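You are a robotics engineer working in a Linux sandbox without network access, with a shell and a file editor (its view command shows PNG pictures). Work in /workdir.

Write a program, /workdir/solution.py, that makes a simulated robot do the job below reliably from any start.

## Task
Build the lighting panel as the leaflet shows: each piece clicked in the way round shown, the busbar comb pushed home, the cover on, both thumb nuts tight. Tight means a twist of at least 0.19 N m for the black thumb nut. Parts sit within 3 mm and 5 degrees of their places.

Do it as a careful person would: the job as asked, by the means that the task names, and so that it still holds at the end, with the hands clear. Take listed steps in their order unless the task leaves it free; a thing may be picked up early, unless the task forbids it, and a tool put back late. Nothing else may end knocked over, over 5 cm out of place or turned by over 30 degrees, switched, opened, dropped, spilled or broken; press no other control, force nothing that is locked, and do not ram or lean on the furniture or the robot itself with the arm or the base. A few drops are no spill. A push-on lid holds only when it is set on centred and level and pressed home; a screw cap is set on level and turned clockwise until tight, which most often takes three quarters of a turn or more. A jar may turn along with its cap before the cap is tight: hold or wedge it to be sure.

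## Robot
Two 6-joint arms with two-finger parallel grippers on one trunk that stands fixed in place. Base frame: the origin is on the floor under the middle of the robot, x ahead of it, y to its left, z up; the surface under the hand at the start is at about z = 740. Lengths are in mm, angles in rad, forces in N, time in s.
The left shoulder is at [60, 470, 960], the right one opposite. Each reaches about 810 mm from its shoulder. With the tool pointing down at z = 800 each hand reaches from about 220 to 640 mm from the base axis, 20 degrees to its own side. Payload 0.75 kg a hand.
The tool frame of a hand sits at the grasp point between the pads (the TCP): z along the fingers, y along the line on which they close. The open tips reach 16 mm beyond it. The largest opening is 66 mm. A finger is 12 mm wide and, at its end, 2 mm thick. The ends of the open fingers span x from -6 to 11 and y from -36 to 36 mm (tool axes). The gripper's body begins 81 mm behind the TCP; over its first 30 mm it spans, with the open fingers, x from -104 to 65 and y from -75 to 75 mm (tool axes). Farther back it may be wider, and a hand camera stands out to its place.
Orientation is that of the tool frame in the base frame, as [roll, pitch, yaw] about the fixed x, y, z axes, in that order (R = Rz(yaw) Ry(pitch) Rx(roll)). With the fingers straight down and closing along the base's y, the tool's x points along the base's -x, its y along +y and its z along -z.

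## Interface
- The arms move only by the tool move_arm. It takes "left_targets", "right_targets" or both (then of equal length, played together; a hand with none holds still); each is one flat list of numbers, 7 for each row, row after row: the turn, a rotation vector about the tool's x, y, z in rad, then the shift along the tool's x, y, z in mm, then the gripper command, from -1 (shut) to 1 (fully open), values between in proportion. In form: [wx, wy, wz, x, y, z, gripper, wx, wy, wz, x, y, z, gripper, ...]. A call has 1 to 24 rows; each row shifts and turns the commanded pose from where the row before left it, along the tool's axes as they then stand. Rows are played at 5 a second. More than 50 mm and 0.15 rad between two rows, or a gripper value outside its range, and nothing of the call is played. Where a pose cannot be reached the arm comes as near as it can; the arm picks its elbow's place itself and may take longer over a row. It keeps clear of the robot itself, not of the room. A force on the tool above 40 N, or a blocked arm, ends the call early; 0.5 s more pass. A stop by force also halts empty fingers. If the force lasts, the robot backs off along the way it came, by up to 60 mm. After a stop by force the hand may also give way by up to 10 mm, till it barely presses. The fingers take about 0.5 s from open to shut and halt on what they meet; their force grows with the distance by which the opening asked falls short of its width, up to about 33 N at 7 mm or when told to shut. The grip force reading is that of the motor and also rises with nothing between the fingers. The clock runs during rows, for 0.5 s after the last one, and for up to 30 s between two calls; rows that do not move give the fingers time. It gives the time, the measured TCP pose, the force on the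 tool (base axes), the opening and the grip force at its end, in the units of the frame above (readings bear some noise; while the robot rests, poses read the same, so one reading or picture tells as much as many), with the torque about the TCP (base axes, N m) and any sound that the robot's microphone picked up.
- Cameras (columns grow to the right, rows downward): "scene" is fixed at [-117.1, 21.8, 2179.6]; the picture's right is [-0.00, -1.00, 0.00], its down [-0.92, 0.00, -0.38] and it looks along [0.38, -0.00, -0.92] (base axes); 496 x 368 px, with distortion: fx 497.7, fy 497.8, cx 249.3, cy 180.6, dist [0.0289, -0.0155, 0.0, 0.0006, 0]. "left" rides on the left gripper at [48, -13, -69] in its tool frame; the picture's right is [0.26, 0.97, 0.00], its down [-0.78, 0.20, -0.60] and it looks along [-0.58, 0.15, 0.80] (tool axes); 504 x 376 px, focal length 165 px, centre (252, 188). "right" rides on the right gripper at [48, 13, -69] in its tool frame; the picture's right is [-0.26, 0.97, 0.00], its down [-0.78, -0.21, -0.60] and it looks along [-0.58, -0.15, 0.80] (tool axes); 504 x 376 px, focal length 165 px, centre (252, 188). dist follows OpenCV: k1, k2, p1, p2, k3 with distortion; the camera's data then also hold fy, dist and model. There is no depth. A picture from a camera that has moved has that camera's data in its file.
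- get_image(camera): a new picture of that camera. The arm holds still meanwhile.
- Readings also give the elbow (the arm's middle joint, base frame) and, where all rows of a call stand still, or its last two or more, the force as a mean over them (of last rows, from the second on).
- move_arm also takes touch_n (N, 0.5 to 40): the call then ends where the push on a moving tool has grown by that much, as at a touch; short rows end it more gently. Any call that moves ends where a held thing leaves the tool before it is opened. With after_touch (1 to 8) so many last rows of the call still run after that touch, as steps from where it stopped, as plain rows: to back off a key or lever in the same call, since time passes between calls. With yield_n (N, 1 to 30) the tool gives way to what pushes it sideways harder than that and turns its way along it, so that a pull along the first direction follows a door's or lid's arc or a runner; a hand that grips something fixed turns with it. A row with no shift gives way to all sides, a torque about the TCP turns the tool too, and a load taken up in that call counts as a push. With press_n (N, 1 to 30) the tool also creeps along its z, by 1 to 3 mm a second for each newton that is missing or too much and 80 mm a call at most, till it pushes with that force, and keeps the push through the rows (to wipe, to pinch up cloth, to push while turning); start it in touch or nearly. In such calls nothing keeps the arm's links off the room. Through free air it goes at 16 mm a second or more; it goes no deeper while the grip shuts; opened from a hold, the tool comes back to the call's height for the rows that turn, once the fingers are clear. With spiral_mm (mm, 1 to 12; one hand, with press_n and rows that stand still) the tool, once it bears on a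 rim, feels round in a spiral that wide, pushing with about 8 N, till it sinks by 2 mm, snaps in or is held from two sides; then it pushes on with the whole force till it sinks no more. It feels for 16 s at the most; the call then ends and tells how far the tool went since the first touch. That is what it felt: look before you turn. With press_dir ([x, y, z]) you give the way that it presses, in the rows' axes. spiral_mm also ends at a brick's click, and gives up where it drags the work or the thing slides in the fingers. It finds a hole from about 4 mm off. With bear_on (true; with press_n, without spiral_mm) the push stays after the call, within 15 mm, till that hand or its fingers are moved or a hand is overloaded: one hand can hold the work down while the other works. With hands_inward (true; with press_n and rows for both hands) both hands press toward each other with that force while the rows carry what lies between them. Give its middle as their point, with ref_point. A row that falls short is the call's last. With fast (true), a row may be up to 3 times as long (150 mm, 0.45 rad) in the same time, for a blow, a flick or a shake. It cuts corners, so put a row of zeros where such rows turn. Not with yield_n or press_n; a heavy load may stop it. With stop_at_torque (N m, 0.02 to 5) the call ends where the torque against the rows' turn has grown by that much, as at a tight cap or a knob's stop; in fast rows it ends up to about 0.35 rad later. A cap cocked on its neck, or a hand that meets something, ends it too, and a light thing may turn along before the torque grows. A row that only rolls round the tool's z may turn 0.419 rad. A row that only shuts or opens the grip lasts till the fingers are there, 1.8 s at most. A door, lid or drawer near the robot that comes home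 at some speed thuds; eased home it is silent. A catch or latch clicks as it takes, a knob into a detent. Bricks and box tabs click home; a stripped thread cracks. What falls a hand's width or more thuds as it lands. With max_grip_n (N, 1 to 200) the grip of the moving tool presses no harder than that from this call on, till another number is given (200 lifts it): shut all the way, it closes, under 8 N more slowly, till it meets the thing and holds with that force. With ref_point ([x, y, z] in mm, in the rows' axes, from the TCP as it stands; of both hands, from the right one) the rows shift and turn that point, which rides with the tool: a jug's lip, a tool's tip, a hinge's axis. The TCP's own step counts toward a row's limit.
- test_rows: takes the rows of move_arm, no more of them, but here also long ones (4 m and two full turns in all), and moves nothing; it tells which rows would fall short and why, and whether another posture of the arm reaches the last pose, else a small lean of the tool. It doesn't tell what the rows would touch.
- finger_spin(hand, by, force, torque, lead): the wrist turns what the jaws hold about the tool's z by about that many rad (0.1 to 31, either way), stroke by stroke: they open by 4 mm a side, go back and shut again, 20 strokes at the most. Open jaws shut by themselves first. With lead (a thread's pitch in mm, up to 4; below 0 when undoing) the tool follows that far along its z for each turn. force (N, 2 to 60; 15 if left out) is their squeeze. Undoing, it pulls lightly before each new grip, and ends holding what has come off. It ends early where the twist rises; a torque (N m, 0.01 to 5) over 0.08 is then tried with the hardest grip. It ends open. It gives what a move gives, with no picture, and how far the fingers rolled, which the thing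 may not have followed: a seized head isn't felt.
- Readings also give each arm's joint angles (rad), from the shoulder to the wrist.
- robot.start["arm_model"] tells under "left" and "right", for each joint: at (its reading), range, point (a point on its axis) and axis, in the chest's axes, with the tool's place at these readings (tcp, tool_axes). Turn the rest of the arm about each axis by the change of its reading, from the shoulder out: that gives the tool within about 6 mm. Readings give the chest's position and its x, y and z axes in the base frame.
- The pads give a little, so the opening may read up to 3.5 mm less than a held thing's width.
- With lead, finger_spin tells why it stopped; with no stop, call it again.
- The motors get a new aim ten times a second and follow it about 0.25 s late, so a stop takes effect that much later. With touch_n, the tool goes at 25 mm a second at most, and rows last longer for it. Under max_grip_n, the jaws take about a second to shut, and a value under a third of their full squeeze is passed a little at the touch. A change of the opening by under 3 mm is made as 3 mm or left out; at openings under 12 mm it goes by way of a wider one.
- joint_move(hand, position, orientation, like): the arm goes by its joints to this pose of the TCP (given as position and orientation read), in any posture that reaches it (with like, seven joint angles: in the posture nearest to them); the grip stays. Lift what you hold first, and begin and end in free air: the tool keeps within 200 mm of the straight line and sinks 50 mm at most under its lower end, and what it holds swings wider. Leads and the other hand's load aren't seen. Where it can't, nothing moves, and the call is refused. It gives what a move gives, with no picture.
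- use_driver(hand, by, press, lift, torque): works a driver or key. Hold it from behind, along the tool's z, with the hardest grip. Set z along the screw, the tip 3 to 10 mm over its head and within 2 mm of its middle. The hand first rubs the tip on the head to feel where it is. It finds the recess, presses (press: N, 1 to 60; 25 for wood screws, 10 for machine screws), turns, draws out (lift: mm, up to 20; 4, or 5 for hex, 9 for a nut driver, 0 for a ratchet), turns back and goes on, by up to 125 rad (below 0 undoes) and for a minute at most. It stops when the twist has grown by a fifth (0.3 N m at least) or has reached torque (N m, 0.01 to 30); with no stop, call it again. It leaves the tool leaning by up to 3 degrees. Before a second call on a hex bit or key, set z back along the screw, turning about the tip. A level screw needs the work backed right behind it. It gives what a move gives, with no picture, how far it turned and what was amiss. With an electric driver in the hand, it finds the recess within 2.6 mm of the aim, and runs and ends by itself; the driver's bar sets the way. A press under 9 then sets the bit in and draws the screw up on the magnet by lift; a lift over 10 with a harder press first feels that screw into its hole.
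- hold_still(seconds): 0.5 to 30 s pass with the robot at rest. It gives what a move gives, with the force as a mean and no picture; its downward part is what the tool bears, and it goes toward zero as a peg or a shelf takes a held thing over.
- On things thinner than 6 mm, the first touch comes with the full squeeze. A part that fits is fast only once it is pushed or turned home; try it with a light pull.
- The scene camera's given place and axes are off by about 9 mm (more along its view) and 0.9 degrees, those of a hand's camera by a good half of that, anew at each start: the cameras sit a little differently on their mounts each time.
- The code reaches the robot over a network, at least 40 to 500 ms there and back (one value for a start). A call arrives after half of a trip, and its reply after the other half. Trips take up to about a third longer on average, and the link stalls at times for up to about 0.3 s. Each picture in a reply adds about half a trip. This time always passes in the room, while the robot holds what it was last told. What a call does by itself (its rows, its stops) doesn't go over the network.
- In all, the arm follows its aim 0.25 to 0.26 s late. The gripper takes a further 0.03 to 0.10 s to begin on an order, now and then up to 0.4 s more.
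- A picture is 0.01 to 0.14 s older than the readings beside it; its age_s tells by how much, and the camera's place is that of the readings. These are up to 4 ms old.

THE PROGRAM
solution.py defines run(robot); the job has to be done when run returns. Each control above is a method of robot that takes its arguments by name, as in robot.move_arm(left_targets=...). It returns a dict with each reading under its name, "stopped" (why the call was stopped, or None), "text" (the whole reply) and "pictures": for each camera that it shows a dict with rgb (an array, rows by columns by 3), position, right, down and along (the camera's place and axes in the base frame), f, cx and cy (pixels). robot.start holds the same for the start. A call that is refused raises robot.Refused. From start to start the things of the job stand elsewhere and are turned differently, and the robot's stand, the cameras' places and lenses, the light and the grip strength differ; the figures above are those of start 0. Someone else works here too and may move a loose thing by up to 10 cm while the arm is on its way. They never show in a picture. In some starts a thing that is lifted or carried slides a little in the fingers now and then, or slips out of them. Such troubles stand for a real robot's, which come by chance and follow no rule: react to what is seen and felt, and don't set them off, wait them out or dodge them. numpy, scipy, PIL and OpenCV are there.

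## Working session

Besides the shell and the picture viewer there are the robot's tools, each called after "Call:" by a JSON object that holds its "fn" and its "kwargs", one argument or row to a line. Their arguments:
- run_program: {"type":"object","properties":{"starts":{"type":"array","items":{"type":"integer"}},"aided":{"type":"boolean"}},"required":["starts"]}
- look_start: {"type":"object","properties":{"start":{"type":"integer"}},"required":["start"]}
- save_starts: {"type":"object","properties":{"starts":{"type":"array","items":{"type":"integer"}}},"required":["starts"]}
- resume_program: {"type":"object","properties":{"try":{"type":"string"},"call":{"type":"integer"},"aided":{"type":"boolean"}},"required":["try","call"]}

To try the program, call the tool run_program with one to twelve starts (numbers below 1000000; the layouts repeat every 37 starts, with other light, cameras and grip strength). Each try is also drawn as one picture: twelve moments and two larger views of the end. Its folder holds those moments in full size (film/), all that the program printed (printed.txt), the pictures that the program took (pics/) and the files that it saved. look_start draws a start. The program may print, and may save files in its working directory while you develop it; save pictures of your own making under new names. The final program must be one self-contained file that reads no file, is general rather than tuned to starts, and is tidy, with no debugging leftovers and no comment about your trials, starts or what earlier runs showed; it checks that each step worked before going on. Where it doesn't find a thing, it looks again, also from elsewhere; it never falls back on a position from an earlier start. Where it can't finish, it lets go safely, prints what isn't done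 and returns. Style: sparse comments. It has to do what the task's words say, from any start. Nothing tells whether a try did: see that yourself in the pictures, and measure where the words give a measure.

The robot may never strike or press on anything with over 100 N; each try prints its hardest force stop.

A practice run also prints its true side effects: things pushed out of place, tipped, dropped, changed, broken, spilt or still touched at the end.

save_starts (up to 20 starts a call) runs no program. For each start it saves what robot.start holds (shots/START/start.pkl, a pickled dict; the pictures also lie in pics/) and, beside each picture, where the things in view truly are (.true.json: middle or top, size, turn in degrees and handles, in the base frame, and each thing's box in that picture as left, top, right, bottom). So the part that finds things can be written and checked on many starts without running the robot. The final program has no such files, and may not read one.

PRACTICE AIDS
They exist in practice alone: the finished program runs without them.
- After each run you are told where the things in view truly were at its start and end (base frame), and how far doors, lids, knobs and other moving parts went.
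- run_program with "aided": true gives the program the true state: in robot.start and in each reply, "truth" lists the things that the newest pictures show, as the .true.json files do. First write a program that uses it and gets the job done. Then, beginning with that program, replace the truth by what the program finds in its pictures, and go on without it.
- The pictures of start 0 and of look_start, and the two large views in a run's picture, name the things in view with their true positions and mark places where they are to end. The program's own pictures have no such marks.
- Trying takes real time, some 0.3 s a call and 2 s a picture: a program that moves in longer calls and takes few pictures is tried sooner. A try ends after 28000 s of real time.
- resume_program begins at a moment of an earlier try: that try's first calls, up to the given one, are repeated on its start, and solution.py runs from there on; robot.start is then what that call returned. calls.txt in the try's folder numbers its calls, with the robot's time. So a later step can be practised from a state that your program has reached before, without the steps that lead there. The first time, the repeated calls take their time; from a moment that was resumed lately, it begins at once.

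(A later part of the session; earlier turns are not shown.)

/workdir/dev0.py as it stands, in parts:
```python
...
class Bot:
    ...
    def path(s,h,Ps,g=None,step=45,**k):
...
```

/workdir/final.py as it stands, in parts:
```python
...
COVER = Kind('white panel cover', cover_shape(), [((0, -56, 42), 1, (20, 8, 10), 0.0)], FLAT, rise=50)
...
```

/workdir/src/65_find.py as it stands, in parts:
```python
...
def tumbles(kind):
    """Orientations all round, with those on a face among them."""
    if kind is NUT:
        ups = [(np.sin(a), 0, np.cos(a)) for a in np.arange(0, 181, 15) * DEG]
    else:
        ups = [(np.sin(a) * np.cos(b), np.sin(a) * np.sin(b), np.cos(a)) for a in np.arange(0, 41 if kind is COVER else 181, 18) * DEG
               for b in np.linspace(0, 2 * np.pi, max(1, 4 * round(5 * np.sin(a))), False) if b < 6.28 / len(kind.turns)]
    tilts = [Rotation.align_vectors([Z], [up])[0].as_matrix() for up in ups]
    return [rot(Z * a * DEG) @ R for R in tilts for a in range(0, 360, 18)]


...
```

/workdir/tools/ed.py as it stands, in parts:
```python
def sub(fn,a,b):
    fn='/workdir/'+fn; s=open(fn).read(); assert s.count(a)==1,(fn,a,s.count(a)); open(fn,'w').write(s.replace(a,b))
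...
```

```bash
cd /workdir && export OMP_NUM_THREADS=1 OPENBLAS_NUM_THREADS=1 && python - <<'EOF'
import sys; sys.path.insert(0,'tools')
from ed import sub
sub('src/65_find.py',"np.cos(a)) for a in np.arange(0, 41 if kind is COVER","np.cos(a))\n               for a in np.arange(0, 41 if kind is COVER")
EOF
./build.sh && python tools/release.py && cat tools/replay.py tools/driver.py && cat src/50_arm.py
```

```text
unused []
undefined []
2580 lines; long: 0
import os; os.environ['OMP_NUM_THREADS']=os.environ['OPENBLAS_NUM_THREADS']='1'
import sys; sys.path.insert(0,'/workdir')
from core import *
from devlog import *
import glob
class End(BaseException): pass
class Replay:
    class Refused(Exception): pass
    def __init__(s,run,n,until,off=0):
        s.c=load(run); s.n=n; s.until=until; s.start=s.c[0][2]; s.off=off
    def __getattr__(s,name):
        if name.startswith('__'): raise AttributeError(name)
        def call(**k):
            if s.n>=s.until or s.n+1-s.off>=len(s.c): raise End()
            s.n+=1; nm,kk,r=s.c[s.n-s.off]
            if nm!=name: print('DIVERGED',s.n,nm,name); raise End()
            return r
        return call
def replay(run,until,off=0):
    ns=sorted(int(os.path.basename(f)[6:10]) for f in glob.glob(f'/workdir/runs/{run}/state_*.pkl')); n=max(k for k in ns if k<=until)
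    r=Replay(run,n,until,off); F=fitter(r,run,n)
    try:
        while F.step<16: F.advance(); F.mend()
    except End: pass
    except Trouble as t: print('T',t)
    return F
import os; os.environ['OMP_NUM_THREADS']=os.environ['OPENBLAS_NUM_THREADS']='1'
import sys; sys.path.insert(0,'/workdir')
from core import *
from devlog import *
import resource; cv2.setNumThreads(1)
FROM=(None,0); UNTIL=16; BUDGET=2300
def run(robot):
    robot=Logged(robot,BUDGET); Tee(); F=fitter(robot,*FROM); nv=0; t0=time.time()
    try:
        if F.bench.used is None: F.bench.take_stock(); save(F.bench); print(' ',compare(F.bench,truth(robot.start)))
        while F.step<UNTIL:
            print(' == step',F.step,STEPS[F.step][0].name,'call',robot.n,'view',nv,'cpu %.0f'%time.process_time())
            F.advance(); F.mend(); save(F.bench,'_%d'%F.step); nv=dump_views(nv)
        F.bench.park()
    except Exception: print('FAILED',traceback.format_exc()[-300:].replace('\n ','\n.'))
    dump_views(nv); print('step',F.step,'call',robot.n,'cpu %.0f'%time.process_time(),'wall %.0f'%(time.time()-t0),'MB',resource.getrusage(0).ru_maxrss//1000)
# ---------------------------------------------------------------- arms

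UPPER, FORE, WRIST, CRANK = 300.0, 300.0, 199.8, 59.55
LOW = np.array([-2.6, -1.6, 0.24, -2.9, 0.13, -2.9])
HIGH = np.array([2.6, 1.21, 2.9, 2.9, 2.13, 2.9])
STIFFNESS = np.array([73, 260, 225, 54, 65, 22]) * 1000


def about_y(a):
    c, s, o = np.cos(a), np.sin(a), np.zeros_like(a)
    return np.stack([c, o, s, o, o + 1, o, -s, o, c], -1).reshape(*np.shape(a), 3, 3)


def about_z(a):
    c, s, o = np.cos(a), np.sin(a), np.zeros_like(a)
    return np.stack([c, -s, o, s, c, o, o, o, o + 1], -1).reshape(*np.shape(a), 3, 3)


def forward(shoulder, q):
    """Tool poses for rows of joint angles."""
    q = np.moveaxis(np.asarray(q, float), -1, 0)
    upper = about_z(q[0]) @ about_y(q[1])
    fore = upper @ about_y(q[2])
    M = np.zeros((*q.shape[1:], 4, 4))
    M[..., :3, :3] = fore @ about_z(q[3]) @ about_y(q[4]) @ about_z(q[5])
    M[..., :3, 3] = shoulder + upper @ [CRANK, 0, UPPER] + fore[..., 2] * FORE + M[..., :3, 2] * WRIST
    M[..., 3, 3] = 1
    return M


def inverse(shoulder, M):
    """Joint angles for tool poses, elbow up, and the distance from the shoulder to the wrist."""
    w = M[..., :3, 3] - WRIST * M[..., :3, 2] - shoulder
    span, upper, bend = np.linalg.norm(w, axis=-1), np.hypot(CRANK, UPPER), np.arctan2(CRANK, UPPER)
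    waist = np.arctan2(w[..., 1], w[..., 0])
    elbow = np.arccos(np.clip((span ** 2 - upper ** 2 - FORE ** 2) / (2 * upper * FORE), -1, 1))
    lean = np.arctan2(np.hypot(w[..., 0], w[..., 1]), w[..., 2]) - np.arctan2(FORE * np.sin(elbow), upper + FORE * np.cos(elbow))
    R = np.swapaxes(about_z(waist) @ about_y(lean + elbow), -1, -2) @ M[..., :3, :3]
    return np.stack([waist, lean - bend, elbow + bend, np.arctan2(R[..., 1, 2], R[..., 0, 2]),
                     np.arccos(np.clip(R[..., 2, 2], -1, 1)), np.arctan2(R[..., 2, 1], -R[..., 2, 0])], -1), span


def between(A, B, step=8.0, turn=0.05):
    """Poses along the straight way from A to B, without A."""
    t = gap(A, B)
    n = int(max(norm(t[:3]) / step, norm(t[3:]) / turn)) + 1
    return np.array([twisted(A, t * k / n, A[:3, 3]) for k in range(1, n + 1)])


def off_stand(M):
    """Room between the hand and the plate that the arms stand on."""
    balls = np.array([(0, -35, 0, 15), (0, 35, 0, 15), (0, -55, -70, 27), (0, 55, -70, 27), (42, 0, -85, 33),
                      (-80, 0, -117, 46), (0, 0, -190, 42)])
    return ((spanned(M, balls[:, :3])[..., ::2] - [165, 847]).max(-1) - balls[:, 3]).min(-1)


class Trouble(Exception):
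    """A step did not work out."""


class Changed(Trouble):
    """Things are not as the plan took them to be."""


class Arm:
    """One arm. Poses and angles are true ones, that is readings plus offset; read and aim are in the motors' terms."""

    def __init__(self, robot, hand, listen):
        self.robot, self.hand, self.listen = robot, hand, listen
        self.side = 1 if hand == 'left' else -1
        self.shoulder = np.array([60.0, 470.0 * self.side, 960.0])
        self.offset, self.root = np.zeros(6), self.shoulder
        self.note(robot.start)
        self.aim, self.grip, self.adrift, self.played = self.commanded(self.read), 1.0, True, 0
        self.learnt, self.known = np.zeros((2, 6)), np.zeros((2, 6), bool)
        self.load = self.hold = self.taken = self.span = self.misfit = None
        self.home = np.array([-1.6 * self.side, -0.4, 1.8, 0, 1.7, 0])

    def note(self, reply):
        h = self.hand
        if h + '_position' in reply:
            self.told = frame(Rotation.from_euler('xyz', reply[h + '_orientation']).as_matrix(), reply[h + '_position'])
            self.read = inverse(self.shoulder, self.told)[0]
            self.width = reply.get(h + '_width', getattr(self, 'width', 66.0))
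            self.force = np.array(reply.get(h + '_ft_force', np.zeros(3)))

    @property
    def q(self):
        return self.read + self.offset

    @property
    def pose(self):
        return self.place(self.q)

    @property
    def away(self):
        return np.abs(self.q - self.home).max() > 0.05

    @property
    def emptied(self):
        return self.load is not None and not self.span[0] < self.width < self.span[1]

    def place(self, q):
        return forward(self.root, q)

    def solve(self, M):
        return inverse(self.root, M)[0]

    def hide(self, view):
        """Marks the pixels that this arm covers."""
        q, tool = self.q, self.pose
        elbow = self.root + about_z(q[0]) @ about_y(q[1]) @ [CRANK, 0, UPPER]
        joints = [self.root - Z * 130, self.root, elbow, *apply(tool, [Z * -WRIST, Z * -100, Z * 15])]
        radii = np.array([100, 65, 65, 55, 110, 50])
        s = np.arange(0, 5.01, 0.125)
        balls = np.array([np.interp(s, range(6), c) for c in np.transpose(joints)]).T - view.pose[:3, 3]
        rays = view.rays(np.mgrid[3:view.size[1]:6, 3:view.size[0]:6].reshape(2, -1)[::-1].T)
        along = np.maximum(rays @ balls.T, 0) / np.linalg.norm(rays, axis=1)[:, None]
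        covered = ((balls ** 2).sum(1) - along ** 2 < np.interp(s, range(6), radii) ** 2).any(1)
        view.hidden |= cv2.resize(np.uint8(covered).reshape(len(range(3, view.size[1], 6)), -1), view.hidden.shape[::-1])

    def room(self, M):
        """How far the poses lie within the arm's reach and joint ranges, roughly in mm."""
        q, span = inverse(self.root, M)
        q = q - self.offset
        ranges = (np.minimum(q - LOW, HIGH - q) * [100, 300, 300, 100, 100, 100]).min(-1)
        return np.min([ranges, 601 - span, span - 200, off_stand(M)], axis=0)

    def raised(self, q, rise, reach=600):
        """These joint angles with the wrist lifted, and drawn in to a reach or to where the arm's own ends."""
        if not rise:
            return q
        M = shifted(self.place(q), Z * rise)
        wrist = M[:3, 3] - WRIST * M[:3, 2] - self.root
        level = min(norm(wrist[:2]), reach, np.sqrt(max(598 ** 2 - wrist[2] ** 2, 0)))
        M[:2, 3] += unit(wrist[:2]) * level - wrist[:2]
        lifted = self.solve(M)
        lifted = lifted if np.abs(lifted - q).max() < 1 else np.r_[lifted[:3], q[3:]]
        return np.clip(lifted, LOW + self.offset, HIGH + self.offset)

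    def commanded(self, angles):
        return forward(self.shoulder, angles)

    def lead(self, angles, way):
        """By how much the aim must lead joints that travel this way (-1 to 1), for their friction and sag."""
        fore = about_y(angles[1] + angles[2])
        axes = np.array([fore[:, 2], (fore @ about_z(angles[3]))[:, 1]])
        tool = fore @ about_z(angles[3]) @ about_y(angles[4])[:, 2]
        reach = np.sin(angles[1] + 0.2) + fore[0, 2] + 0.5 * tool[0]
        sag = np.r_[0, 0.1 + 0.66 * reach, 0.52, axes @ np.cross(Z, tool) * [0.4, 0.25] - [0, 0.08], 0]
        band = np.array([0.2, 0.2 + 0.28 * reach, 0.34, 0.1, 0.1, 0.24])
        return (band * way - sag) * DEG + self.learnt[0] * (1 - way) / 2 + self.learnt[1] * (1 + way) / 2

    def learn(self, travel):
        """Notes the lag of joints that have just travelled, or that lag more than was thought possible."""
        lag = inverse(self.shoulder, self.aim)[0] - self.read
        for k, way in enumerate(BOTH):
            news = np.clip(lag - self.lead(self.read, way * np.ones(6)), -0.012, 0.012)
            shown = (travel * way > 0) | (news * way > 0)
            self.learnt[k] += news * shown * np.where(self.known[k], 0.6, 1)
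            self.learnt[1 - k] += news * shown * ~self.known.any(0)
            self.known[k] |= shown

    def rows(self, aims):
        rows, A = [], self.aim
        for goal in aims:
            for B in between(A, goal, 48, 0.145):
                step = np.r_[rotvec(A[:3, :3].T @ B[:3, :3]), (B - A)[:3, 3] @ A[:3, :3]]
                rows.append(([*np.where(np.abs(step) < 1e-9, 0, step), self.grip], B))
                A = B
        return rows

    def play(self, aims, rest=3, **options):
        """Plays commanded poses and lets the joints come to rest."""
        rows = self.rows([*aims, *[aims[-1]] * rest])
        for k in range(0, len(rows), 24):
            some, before = rows[k:k + 24], self.aim
            reply = self.robot.move_arm(**{self.hand + '_targets': [float(v) for row, _ in some for v in row]}, **options)
            self.listen(reply)
            self.aim, self.played = some[-1][1], self.played + sum(any(row[:6]) for row, _ in some)
            why = reply['stopped'] or ('out of reach' if 'out of reach' in reply['text'] else None)
            if why:
                way = np.concatenate([between(A, B, 0.5) for A, B in itertools.pairwise([before] + [B for _, B in some])])
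                on_line = way[np.linalg.norm(way[:, :3, 3] - self.told[:3, 3], axis=1).argmin()]
                self.aim, self.adrift = on_line if 'line' in why else self.told, True
                if 'left the tool' in why:
                    self.span = 0, 0
                if not self.emptied:
                    raise Trouble('the %s arm was stopped: %s' % (self.hand, why))
            if self.emptied:
                raise Changed('the %s slipped' % self.load.kind.name)

    def follow(self, path, pace=1.0, force=np.zeros(3), **options):
        """Travels through these joint angles, easing in and out; the fingertips may push with a force meanwhile."""
        self.learnt[:], self.known[:] = 0, False
        path = np.vstack([self.q, path]) - self.offset
        legs = [np.linspace(a, b, 2 + int(np.abs(b - a).max() / 0.02))[:-1] for a, b in itertools.pairwise(path)]
        path = np.vstack([*legs, path[-1]])
        poses = self.commanded(path)
        cost = np.maximum(np.linalg.norm(np.diff(poses[:, :3, 3], axis=0), axis=1) / 36,
                          np.linalg.norm(np.diff(poses[:, :3, :3], axis=0), axis=(1, 2)) / 0.17)
        along = np.r_[0, np.cumsum(cost + 1e-9)] / pace
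        marks = [along[-1]]
        while True:
            step = min(1.0, 0.15 + 0.8 * (along[-1] - marks[-1]), 0.3 + 0.5 * marks[-1])
            if marks[-1] - step < 0.05:
                break
            marks.append(marks[-1] - step)
        stops = np.array([np.interp(marks[::-1], along, joint) for joint in path.T]).T
        way, last, aims = np.zeros(6), self.read, []
        for angles in stops:
            moved = np.abs(angles - last) > 0.1 * DEG
            way, last = np.where(moved, np.sign(angles - last), way), np.where(moved, angles, last)
            aims.append(angles + self.lead(angles, way) + self.winding(angles + self.offset, TIP, force))
        self.play(self.commanded(aims), **options)
        self.learn(way * (np.abs(path[-1] - path[max(0, len(path) - 8)]) > DEG))

    def nudge(self, goal, point, **options):
        """One plain shift that takes a point of the tool to the goal, allowing for the play of the joints."""
        before, aim = self.read, self.aim
        low, high = self.lead(before, -np.ones(6)), self.lead(before, np.ones(6))
        for _ in range(90):
            angles = inverse(self.shoulder, aim)[0]
            miss = goal - apply(self.place(np.clip(before, angles - high, angles - low) + self.offset), point)
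            if norm(miss) < 0.15:
                break
            aim = shifted(aim, unit(miss) * max(0.2, 0.5 * norm(miss)))
        self.play(between(self.aim, aim, 12), **options)
        self.learn((self.read - before) * (np.abs(self.read - before) > 0.12 * DEG))

    def settle(self, M, point=(0, 0, 0), within=(1.0, 1.0, 1.0), tries=5, **options):
        """Steps until a point that rides with the tool is in place."""
        goal = apply(M, point)
        for _ in range(tries):
            if norm((goal - apply(self.pose, point)) / within) < 1:
                break
            self.nudge(goal, point, **options)

    def square(self, M, point):
        """Turns the tool about one of its points to the attitude of M, if it has strayed from that."""
        turn = gap(self.pose, M) * np.repeat([0, 1], 3)
        if norm(turn) > 1.5 * DEG:
            self.play([twisted(self.aim, turn, apply(self.aim, point))], rest=1)

    def winding(self, q, point, force):
        J = (self.place(q + np.eye(6) * 1e-5) - self.place(q)) @ np.r_[point, 1] * 1e5
        return np.asarray(force) @ J[:, :3].T / STIFFNESS

    def bear(self, M, point, forces, **options):
        """Winds the soft joints up so that a point of the tool, held at M, pushes with these forces in turn."""
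        q, windings = self.solve(M) - self.offset, self.winding(self.solve(M), point, forces)
        self.learnt[:], self.known[:] = 0, False
        self.play(self.commanded([q + self.lead(q, np.clip(w / (0.1 * DEG), -1, 1)) + w for w in windings]), **options)

    def relax(self):
        """Unwinds the joints where they stand."""
        self.bear(self.pose, TIP, [np.zeros(3)], rest=1)

    def line(self, M, pace=0.5, **options):
        self.follow(self.solve(between(self.pose, M)), pace, **options)

    def push(self, shift, step=10, **options):
        """Shifts the commanded pose as it stands."""
        self.play(between(self.aim, shifted(self.aim, shift), step), **options)

    def jaws(self, width, **options):
        self.grip = float(np.clip(width / 33 - 1, -1, 1))
        self.play([self.aim], **options)

    def roll(self, by, step=0.2):
        """Rolls about the tool's z and gives the torque against it at the end."""
        n = int(abs(by) / step) + 1
        rows = [0, 0, float(by) / n, 0, 0, 0, self.grip] * n + [0, 0, 0, 0, 0, 0, self.grip] * 2
        reply = self.robot.move_arm(**{self.hand + '_targets': rows})
        self.listen(reply)
        self.aim, self.played = self.aim @ frame(rot(Z * by)), self.played + n
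        if reply['stopped']:
            self.aim, self.adrift = self.told, True
            raise Trouble('the %s arm was stopped: %s' % (self.hand, reply['stopped']))
        return -self.told[:3, 2] @ reply[self.hand + '_torque']

    def anchor(self):
        """Makes the commanded pose, which strays a little with each row, a known one again; for free air only."""
        if self.adrift or self.played > 100 and not self.load:
            q = self.raised(self.q, 3) - self.offset
            M = self.commanded(q + self.lead(q, np.zeros(6)))
            like = np.array([q[0], q[1], 0, q[2], q[3], q[4], q[5]]) * [-self.side, 1, 1, 1, -self.side, 1, -self.side]
            with contextlib.suppress(self.robot.Refused):
                self.listen(self.robot.joint_move(hand=self.hand, position=M[:3, 3].tolist(), like=like.tolist(),
                                                  orientation=Rotation.from_matrix(M[:3, :3]).as_euler('xyz').tolist()))
                self.aim, self.adrift, self.played = M, False, 0
```

```bash
cd /workdir && cp final.py solution.py && cp final.py final_055.py && cp core.py core_055.py && python -c "import solution"
```

```text
(no output)
```

Call:
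{"fn": "run_program", "kwargs": {
  "starts": [370,371,372,373,374,375,376,377]
}}

```text
start 370: the program ran to its end; ended at 2848 s after 1507 calls; force stops 0; side effects: none; picture: runs/055_start370/film.png
truly, at the start (base frame, mm): busbar comb middle [332.0, 77.0, 748.0], turned 89.0 degrees; white panel cover middle [408.0, 410.0, 766.0], turned -91.0 degrees; blue neutral bar middle [574.0, 322.0, 748.0], turned -150.0 degrees; green earth bar middle [698.0, 419.0, 748.0], turned -154.0 degrees; red main switch middle [504.0, -431.0, 758.0], turned 16.0 degrees; black earth leakage trip middle [407.0, -116.0, 758.0], turned -13.0 degrees; green breaker middle [367.0, -265.0, 778.0], turned -91.0 degrees; green breaker middle [597.0, -148.0, 778.0], turned -80.0 degrees; yellow breaker middle [398.0, -327.0, 778.0], turned -68.0 degrees; blue breaker middle [334.0, -210.0, 778.0], turned -81.0 degrees; blue breaker middle [521.0, -268.0, 778.0], turned -107.0 degrees; grey time switch middle [634.0, -293.0, 758.0], turned -170.0 degrees; white blanking piece middle [320.0, -61.0, 749.0], turned -166.0 degrees; black end stop middle [636.0, -68.0, 745.0], turned -52.0 degrees; black thumb nut middle [766.0, -360.0, 748.0], turned 75.0 degrees; black thumb nut middle [555.0, -335.0, 748.0], turned 175.0 degrees
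truly, at the end (base frame, mm): white panel cover middle [475.0, 75.0, 790.0], turned -90.0 degrees; red main switch middle [475.0, 165.0, 784.0], turned -90.0 degrees; black earth leakage trip middle [475.0, 129.0, 784.0], turned -90.0 degrees; green breaker middle [475.0, 102.0, 784.0], turned -90.0 degrees; green breaker middle [475.0, 84.0, 784.0], turned -90.0 degrees; yellow breaker middle [475.0, 66.0, 784.0], turned -90.0 degrees; blue breaker middle [475.0, 30.0, 784.0], turned -90.0 degrees; blue breaker middle [475.0, 48.0, 784.0], turned -90.0 degrees; grey time switch middle [475.0, 3.0, 782.0], turned -90.0 degrees; white blanking piece middle [475.0, -24.0, 779.0], turned -90.0 degrees; black thumb nut middle [475.0, -54.0, 802.0], turned 120.0 degrees; black thumb nut middle [475.0, 204.0, 802.0], turned -51.0 degrees
Setback: the green breaker slipped.
Setback: the fingers missed the green breaker.
Setback: the fingers missed the green breaker.
Setback: the white blanking piece is not held as was thought.
The panel is built.

start 371: the program ran to its end; ended at 2333 s after 1299 calls; force stops 0; side effects: none; picture: runs/055_start371/film.png
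truly, at the start (base frame, mm): busbar comb middle [287.0, 54.0, 748.0], turned -98.0 degrees; white panel cover middle [357.0, 440.0, 766.0], turned 91.0 degrees; blue neutral bar middle [564.0, 581.0, 748.0], turned 64.0 degrees; green earth bar middle [697.0, 364.0, 748.0], turned 134.0 degrees; red main switch middle [557.0, -159.0, 758.0], turned -10.0 degrees; black earth leakage trip middle [277.0, 204.0, 758.0], turned 171.0 degrees; green breaker middle [327.0, -191.0, 778.0], turned -93.0 degrees; green breaker middle [431.0, -83.0, 778.0], turned -76.0 degrees; yellow breaker middle [340.0, -274.0, 778.0], turned -102.0 degrees; blue breaker middle [316.0, -128.0, 778.0], turned -80.0 degrees; blue breaker middle [442.0, -233.0, 778.0], turned -99.0 degrees; grey time switch middle [405.0, -362.0, 758.0], turned 116.0 degrees; white blanking piece middle [587.0, -384.0, 749.0], turned 47.0 degrees; black end stop middle [576.0, 96.0, 745.0], turned 23.0 degrees; black thumb nut middle [340.0, -79.0, 748.0], turned 8.0 degrees; black thumb nut middle [259.0, -266.0, 748.0], turned -69.0 degrees
truly, at the end (base frame, mm): white panel cover middle [425.0, 126.0, 790.0], turned -90.0 degrees; red main switch middle [425.0, 215.0, 784.0], turned -90.0 degrees; black earth leakage trip middle [425.0, 179.0, 784.0], turned -90.0 degrees; green breaker middle [425.0, 134.0, 784.0], turned -90.0 degrees; green breaker middle [425.0, 152.0, 784.0], turned -90.0 degrees; yellow breaker middle [425.0, 116.0, 784.0], turned -90.0 degrees; blue breaker middle [425.0, 98.0, 784.0], turned -90.0 degrees; blue breaker middle [425.0, 80.0, 784.0], turned -90.0 degrees; grey time switch middle [425.0, 53.0, 782.0], turned -90.0 degrees; white blanking piece middle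 [425.0, 26.0, 779.0], turned -90.0 degrees; black thumb nut middle [425.0, 254.0, 802.0], turned 118.0 degrees; black thumb nut middle [425.0, -4.0, 802.0], turned 20.0 degrees
The panel is built.

start 372: the program ran to its end; ended at 2427 s after 1349 calls; force stops 0; side effects: none; picture: runs/055_start372/film.png
truly, at the start (base frame, mm): busbar comb middle [279.0, 20.0, 748.0], turned 77.0 degrees; white panel cover middle [391.0, 489.0, 766.0], turned -89.0 degrees; blue neutral bar middle [724.0, 515.0, 748.0], turned 78.0 degrees; green earth bar middle [601.0, 327.0, 748.0], turned 102.0 degrees; red main switch middle [576.0, -67.0, 758.0], turned -77.0 degrees; black earth leakage trip middle [330.0, -104.0, 778.0], turned -93.0 degrees; green breaker middle [317.0, -206.0, 778.0], turned -104.0 degrees; green breaker middle [456.0, -101.0, 778.0], turned -93.0 degrees; yellow breaker middle [382.0, -293.0, 778.0], turned -81.0 degrees; blue breaker middle [414.0, -54.0, 778.0], turned -96.0 degrees; blue breaker middle [441.0, -224.0, 778.0], turned -95.0 degrees; grey time switch middle [585.0, 58.0, 758.0], turned -154.0 degrees; white blanking piece middle [608.0, -368.0, 749.0], turned 170.0 degrees; black end stop middle [556.0, -270.0, 745.0], turned -34.0 degrees; black thumb nut middle [677.0, -219.0, 748.0], turned 21.0 degrees; black thumb nut middle [283.0, -349.0, 748.0], turned 66.0 degrees
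truly, at the end (base frame, mm): white panel cover middle [425.0, 125.0, 790.0], turned -90.0 degrees; red main switch middle [425.0, 215.0, 784.0], turned -90.0 degrees; black earth leakage trip middle [425.0, 179.0, 784.0], turned -90.0 degrees; green breaker middle [425.0, 134.0, 784.0], turned -90.0 degrees; green breaker middle [425.0, 152.0, 784.0], turned -91.0 degrees; yellow breaker middle [425.0, 116.0, 784.0], turned -90.0 degrees; blue breaker middle [425.0, 98.0, 784.0], turned -90.0 degrees; blue breaker middle [425.0, 80.0, 784.0], turned -90.0 degrees; grey time switch middle [425.0, 53.0, 782.0], turned -90.0 degrees; white blanking piece middle [425.0, 26.0, 779.0], turned -90.0 degrees; black thumb nut middle [425.0, -4.0, 802.0], turned 41.0 degrees; black thumb nut middle [425.0, 254.0, 802.0], turned -112.0 degrees
Setback: the grey time switch is not as it was.
The panel is built.

start 373: the program ran to its end; ended at 2362 s after 1301 calls; force stops 0; side effects: none; picture: runs/055_start373/film.png
truly, at the start (base frame, mm): busbar comb middle [261.0, 43.0, 748.0], turned 89.0 degrees; white panel cover middle [411.0, 541.0, 766.0], turned 6.0 degrees; blue neutral bar middle [320.0, 327.0, 748.0], turned -60.0 degrees; green earth bar middle [707.0, 422.0, 748.0], turned -88.0 degrees; red main switch middle [572.0, -200.0, 758.0], turned 112.0 degrees; black earth leakage trip middle [520.0, -374.0, 758.0], turned 28.0 degrees; green breaker middle [435.0, -131.0, 778.0], turned -88.0 degrees; green breaker middle [420.0, -78.0, 778.0], turned -106.0 degrees; yellow breaker middle [338.0, -249.0, 778.0], turned -77.0 degrees; blue breaker middle [320.0, -150.0, 778.0], turned -100.0 degrees; blue breaker middle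 [422.0, -181.0, 778.0], turned -73.0 degrees; grey time switch middle [603.0, -18.0, 758.0], turned 1.0 degrees; white blanking piece middle [707.0, -284.0, 749.0], turned -36.0 degrees; black end stop middle [323.0, -71.0, 745.0], turned 26.0 degrees; black thumb nut middle [533.0, -102.0, 748.0], turned 122.0 degrees; black thumb nut middle [437.0, -253.0, 748.0], turned 153.0 degrees
truly, at the end (base frame, mm): white panel cover middle [425.0, 125.0, 790.0], turned -90.0 degrees; red main switch middle [425.0, 215.0, 784.0], turned -90.0 degrees; black earth leakage trip middle [425.0, 179.0, 784.0], turned -90.0 degrees; green breaker middle [425.0, 134.0, 784.0], turned -90.0 degrees; green breaker middle [425.0, 152.0, 784.0], turned -90.0 degrees; yellow breaker middle [425.0, 116.0, 784.0], turned -90.0 degrees; blue breaker middle [425.0, 98.0, 784.0], turned -90.0 degrees; blue breaker middle [425.0, 80.0, 784.0], turned -90.0 degrees; grey time switch middle [425.0, 53.0, 782.0], turned -90.0 degrees; white blanking piece middle [425.0, 26.0, 779.0], turned -90.0 degrees; black thumb nut middle [425.0, -4.0, 802.0], turned 132.0 degrees; black thumb nut middle [425.0, 254.0, 802.0], turned -88.0 degrees
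Setback: the grey time switch is not as it was.
Setback: the black thumb nut is not as it was.
The panel is built.

start 374: the program ran to its end; ended at 2148 s after 1200 calls; force stops 0; side effects: none; picture: runs/055_start374/film.png
truly, at the start (base frame, mm): busbar comb middle [289.0, -66.0, 748.0], turned 130.0 degrees; white panel cover middle [385.0, 342.0, 766.0], turned -176.0 degrees; blue neutral bar middle [734.0, 329.0, 748.0], turned 138.0 degrees; green earth bar middle [620.0, 272.0, 748.0], turned 177.0 degrees; red main switch middle [467.0, -375.0, 758.0], turned -138.0 degrees; black earth leakage trip middle [330.0, -439.0, 758.0], turned 30.0 degrees; green breaker middle [303.0, -247.0, 778.0], turned -87.0 degrees; green breaker middle [432.0, -154.0, 778.0], turned -77.0 degrees; yellow breaker middle [325.0, -305.0, 778.0], turned -84.0 degrees; blue breaker middle [282.0, -160.0, 778.0], turned -68.0 degrees; blue breaker middle [434.0, -230.0, 778.0], turned -98.0 degrees; grey time switch middle [580.0, -116.0, 758.0], turned 157.0 degrees; white blanking piece middle [540.0, -251.0, 749.0], turned -163.0 degrees; black end stop middle [577.0, -451.0, 745.0], turned -59.0 degrees; black thumb nut middle [609.0, -214.0, 748.0], turned 26.0 degrees; black thumb nut middle [674.0, -283.0, 748.0], turned -174.0 degrees
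truly, at the end (base frame, mm): white panel cover middle [425.0, 75.0, 790.0], turned -90.0 degrees; red main switch middle [425.0, 165.0, 784.0], turned -90.0 degrees; black earth leakage trip middle [425.0, 129.0, 784.0], turned -90.0 degrees; green breaker middle [425.0, 84.0, 784.0], turned -90.0 degrees; green breaker middle [425.0, 102.0, 784.0], turned -90.0 degrees; yellow breaker middle [425.0, 66.0, 784.0], turned -90.0 degrees; blue breaker middle [425.0, 30.0, 784.0], turned -90.0 degrees; blue breaker middle [425.0, 48.0, 784.0], turned -90.0 degrees; grey time switch middle [425.0, 3.0, 782.0], turned -90.0 degrees; white blanking piece middle [425.0, -24.0, 779.0], turned -90.0 degrees; black thumb nut middle [425.0, 204.0, 802.0], turned 97.0 degrees; black thumb nut middle [425.0, -54.0, 802.0], turned -50.0 degrees
The panel is built.

start 375: the program ran to its end; ended at 2478 s after 1364 calls; force stops 0; side effects: none; picture: runs/055_start375/film.png
truly, at the start (base frame, mm): busbar comb middle [286.0, 46.0, 748.0], turned 94.0 degrees; white panel cover middle [409.0, 384.0, 766.0], turned 74.0 degrees; blue neutral bar middle [636.0, 127.0, 748.0], turned -173.0 degrees; green earth bar middle [628.0, 359.0, 748.0], turned 23.0 degrees; red main switch middle [363.0, -398.0, 758.0], turned -105.0 degrees; black earth leakage trip middle [338.0, -97.0, 758.0], turned -31.0 degrees; green breaker middle [504.0, -318.0, 778.0], turned -53.0 degrees; green breaker middle [486.0, -171.0, 778.0], turned -75.0 degrees; yellow breaker middle [340.0, -259.0, 778.0], turned -76.0 degrees; blue breaker middle [356.0, -199.0, 778.0], turned -88.0 degrees; blue breaker middle [536.0, -254.0, 778.0], turned -101.0 degrees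; grey time switch middle [606.0, -166.0, 758.0], turned -61.0 degrees; white blanking piece middle [339.0, 35.0, 749.0], turned 84.0 degrees; black end stop middle [584.0, -450.0, 745.0], turned -54.0 degrees; black thumb nut middle [632.0, -279.0, 748.0], turned 162.0 degrees; black thumb nut middle [686.0, -257.0, 748.0], turned -164.0 degrees
truly, at the end (base frame, mm): white panel cover middle [474.0, 76.0, 790.0], turned -90.0 degrees; red main switch middle [475.0, 165.0, 784.0], turned -90.0 degrees; black earth leakage trip middle [475.0, 129.0, 784.0], turned -90.0 degrees; green breaker middle [475.0, 102.0, 784.0], turned -90.0 degrees; green breaker middle [475.0, 84.0, 784.0], turned -90.0 degrees; yellow breaker middle [475.0, 66.0, 784.0], turned -90.0 degrees; blue breaker middle [475.0, 30.0, 783.0], turned -90.0 degrees; blue breaker middle [475.0, 48.0, 784.0], turned -90.0 degrees; grey time switch middle [475.0, 3.0, 781.0], turned -90.0 degrees; white blanking piece middle [475.0, -24.0, 779.0], turned -90.0 degrees; black thumb nut middle [475.0, 204.0, 802.0], turned 174.0 degrees; black thumb nut middle [475.0, -54.0, 802.0], turned -143.0 degrees
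Setback: the black end stop is not held as was thought.
Setback: the black end stop is not held as was thought.
The panel is built.

start 376: the program ran to its end; ended at 2897 s after 1441 calls; force stops 0; side effects: none; picture: runs/055_start376/film.png
truly, at the start (base frame, mm): busbar comb middle [580.0, 85.0, 748.0], turned 110.0 degrees; white panel cover middle [411.0, 467.0, 766.0], turned 83.0 degrees; blue neutral bar middle [583.0, 395.0, 748.0], turned -31.0 degrees; green earth bar middle [690.0, 445.0, 748.0], turned -154.0 degrees; red main switch middle [479.0, -265.0, 778.0], turned -79.0 degrees; black earth leakage trip middle [455.0, -365.0, 758.0], turned -81.0 degrees; green breaker middle [340.0, -193.0, 778.0], turned -85.0 degrees; green breaker middle [450.0, -114.0, 778.0], turned -85.0 degrees; yellow breaker middle [313.0, -254.0, 778.0], turned -93.0 degrees; blue breaker middle [351.0, -103.0, 778.0], turned -97.0 degrees; blue breaker middle [463.0, -200.0, 778.0], turned -106.0 degrees; grey time switch middle [572.0, -99.0, 758.0], turned -53.0 degrees; white blanking piece middle [265.0, -333.0, 749.0], turned 67.0 degrees; black end stop middle [663.0, -304.0, 745.0], turned 84.0 degrees; black thumb nut middle [369.0, -325.0, 748.0], turned -138.0 degrees; black thumb nut middle [695.0, -171.0, 748.0], turned -137.0 degrees
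truly, at the end (base frame, mm): white panel cover middle [424.0, 126.0, 790.0], turned -90.0 degrees; red main switch middle [425.0, 215.0, 784.0], turned -90.0 degrees; black earth leakage trip middle [425.0, 179.0, 784.0], turned -90.0 degrees; green breaker middle [425.0, 134.0, 784.0], turned -90.0 degrees; green breaker middle [425.0, 152.0, 784.0], turned -90.0 degrees; yellow breaker middle [425.0, 116.0, 784.0], turned -90.0 degrees; blue breaker middle [425.0, 98.0, 784.0], turned -90.0 degrees; blue breaker middle [425.0, 80.0, 784.0], turned -90.0 degrees; grey time switch middle [425.0, 53.0, 782.0], turned -90.0 degrees; white blanking piece middle [425.0, 26.0, 779.0], turned -90.0 degrees; black thumb nut middle [425.0, 254.0, 802.0], turned 147.0 degrees; black thumb nut middle [425.0, -4.0, 802.0], turned -160.0 degrees
Setback: the red main switch slipped.
Setback: the red main switch slipped.
The panel is built.

start 377: the program ran to its end; ended at 2105 s after 1207 calls; force stops 0; side effects: none; picture: runs/055_start377/film.png
truly, at the start (base frame, mm): busbar comb middle [274.0, 94.0, 748.0], turned -100.0 degrees; white panel cover middle [381.0, 429.0, 766.0], turned -101.0 degrees; blue neutral bar middle [612.0, 94.0, 748.0], turned 84.0 degrees; green earth bar middle [583.0, 235.0, 748.0], turned -26.0 degrees; red main switch middle [701.0, -463.0, 758.0], turned -39.0 degrees; black earth leakage trip middle [669.0, -269.0, 758.0], turned -132.0 degrees; green breaker middle [315.0, -307.0, 778.0], turned -85.0 degrees; green breaker middle [544.0, -197.0, 778.0], turned -70.0 degrees; yellow breaker middle [400.0, -380.0, 778.0], turned -79.0 degrees; blue breaker middle [301.0, -260.0, 778.0], turned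 -100.0 degrees; blue breaker middle [484.0, -283.0, 778.0], turned -117.0 degrees; grey time switch middle [334.0, -178.0, 758.0], turned -12.0 degrees; white blanking piece middle [498.0, -374.0, 749.0], turned 8.0 degrees; black end stop middle [583.0, -59.0, 745.0], turned -146.0 degrees; black thumb nut middle [603.0, -430.0, 748.0], turned -83.0 degrees; black thumb nut middle [287.0, -416.0, 748.0], turned 49.0 degrees
truly, at the end (base frame, mm): white panel cover middle [424.0, 26.0, 790.0], turned -90.0 degrees; red main switch middle [425.0, 115.0, 784.0], turned -90.0 degrees; black earth leakage trip middle [425.0, 79.0, 784.0], turned -90.0 degrees; green breaker middle [425.0, 34.0, 784.0], turned -90.0 degrees; green breaker middle [425.0, 52.0, 784.0], turned -90.0 degrees; yellow breaker middle [425.0, 16.0, 784.0], turned -90.0 degrees; blue breaker middle [425.0, -20.0, 784.0], turned -90.0 degrees; blue breaker middle [425.0, -2.0, 784.0], turned -90.0 degrees; grey time switch middle [425.0, -47.0, 782.0], turned -90.0 degrees; white blanking piece middle [425.0, -74.0, 779.0], turned -90.0 degrees; black thumb nut middle [425.0, 154.0, 802.0], turned -70.0 degrees; black thumb nut middle [425.0, -104.0, 802.0], turned 89.0 degrees
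The panel is built.
```

View /workdir/runs/055_start370/film.png

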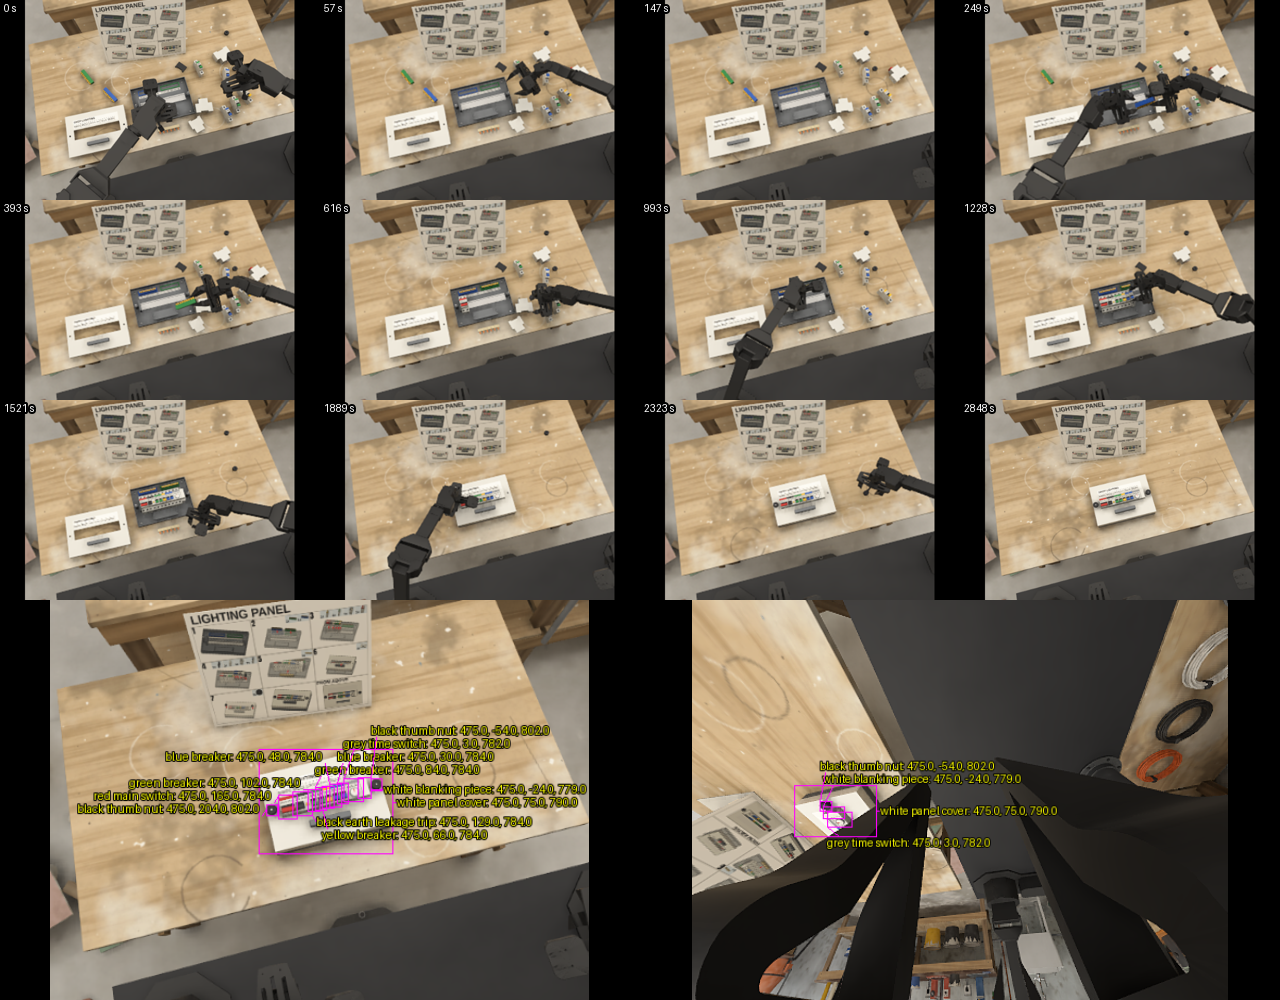

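```bash
cd /workdir && ls runs/055_start370 | head && head -5 runs/055_start370/calls.txt | cut -c1-300 && tail -3 runs/055_start370/calls.txt | cut -c1-300; ls runs/055_start370/pics | wc -l; du -sh runs/055_start370
```

```text
calls.txt
film
film.png
pics
printed.txt
solution.py
1 2.4 s joint_move
2 6.9 s move_arm
3 7.9 s joint_move
4 10.4 s move_arm
5 10.6 s get_image
1505 2841.0 s get_image
1506 2842.2 s joint_move
1507 2847.5 s move_arm
304
43M	runs/055_start370
```

```bash
cd /workdir && ls runs/055_start370/pics | sed -n 1,8p; cat runs/055_start370/pics/$(ls runs/055_start370/pics | grep json | sed -n 100p) | head -c 900; echo; cat tools/verify.py
```

```text
000_left.json
000_left.png
000_right.json
000_right.png
000_scene.json
000_scene.png
006_left.json
006_left.png
{"position": [485.4, 36.2, 910.7], "right": [0.9534, -0.245, -0.1756], "down": [-0.2561, -0.9657, -0.0435], "along": [-0.159, 0.0864, -0.9835], "f": 165.2, "cx": 252.0, "cy": 188.0, "age_s": 0.028}
from replay import *
import re
def check(run):
    c=load(run); last={}; stops=[]; snd=collections.Counter()
    for i,(nm,k,r) in enumerate(c):
        seen=collections.defaultdict(list)
        for t in truth(r): seen[t['name']].append(t)
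        for n,ts in seen.items(): last.setdefault(n,[]).extend(ts)
        for w in re.findall(r'heard: ([^\n]*)',r.get('text','')): snd[w[:14]]+=1
        if r.get('stopped') and 'force' in r['stopped']: stops.append(i)
    m=np.array(last['red main switch'][-1]['centre'][:2])-(0,90); B=frame(rot(Z*-np.pi/2),np.r_[np.round((m-25)/50)*50+25,TABLE]); out=[]
    for kind,at in STEPS:
        want=np.array(at)+kind.shape.centre; best=None
        for t in reversed(last.get(kind.name,[])):
            e=apply(inv(B),t['centre'])-want
            if norm(e[:2])<(8.9 if len([1 for k,_ in STEPS if k is kind])>1 else 1e9): best=(e,t); break
        if not best: out.append(kind.name+' never'); continue
        e,t=best; n=len(kind.turns); dy=0 if kind is NUT else (t['yaw']+90+180/n)%(360/n)-180/n
        if norm(e)>2.0 or abs(dy)>2 or t['tilt']>2: out.append('%s %s yaw %d tilt %d'%(kind.name,e.round(1),dy,t['tilt']))
    print(run,len(c)-1,'calls %.0fs'%[r['time_s'] for _,_,r in c if 'time_s' in r][-1],dict(snd),'stops',stops,out)
if __name__=='__main__':
    for a in sys.argv[1:]:
        for d in sorted(glob.glob('/workdir/runs/'+a+'*')): check(os.path.basename(d))
```

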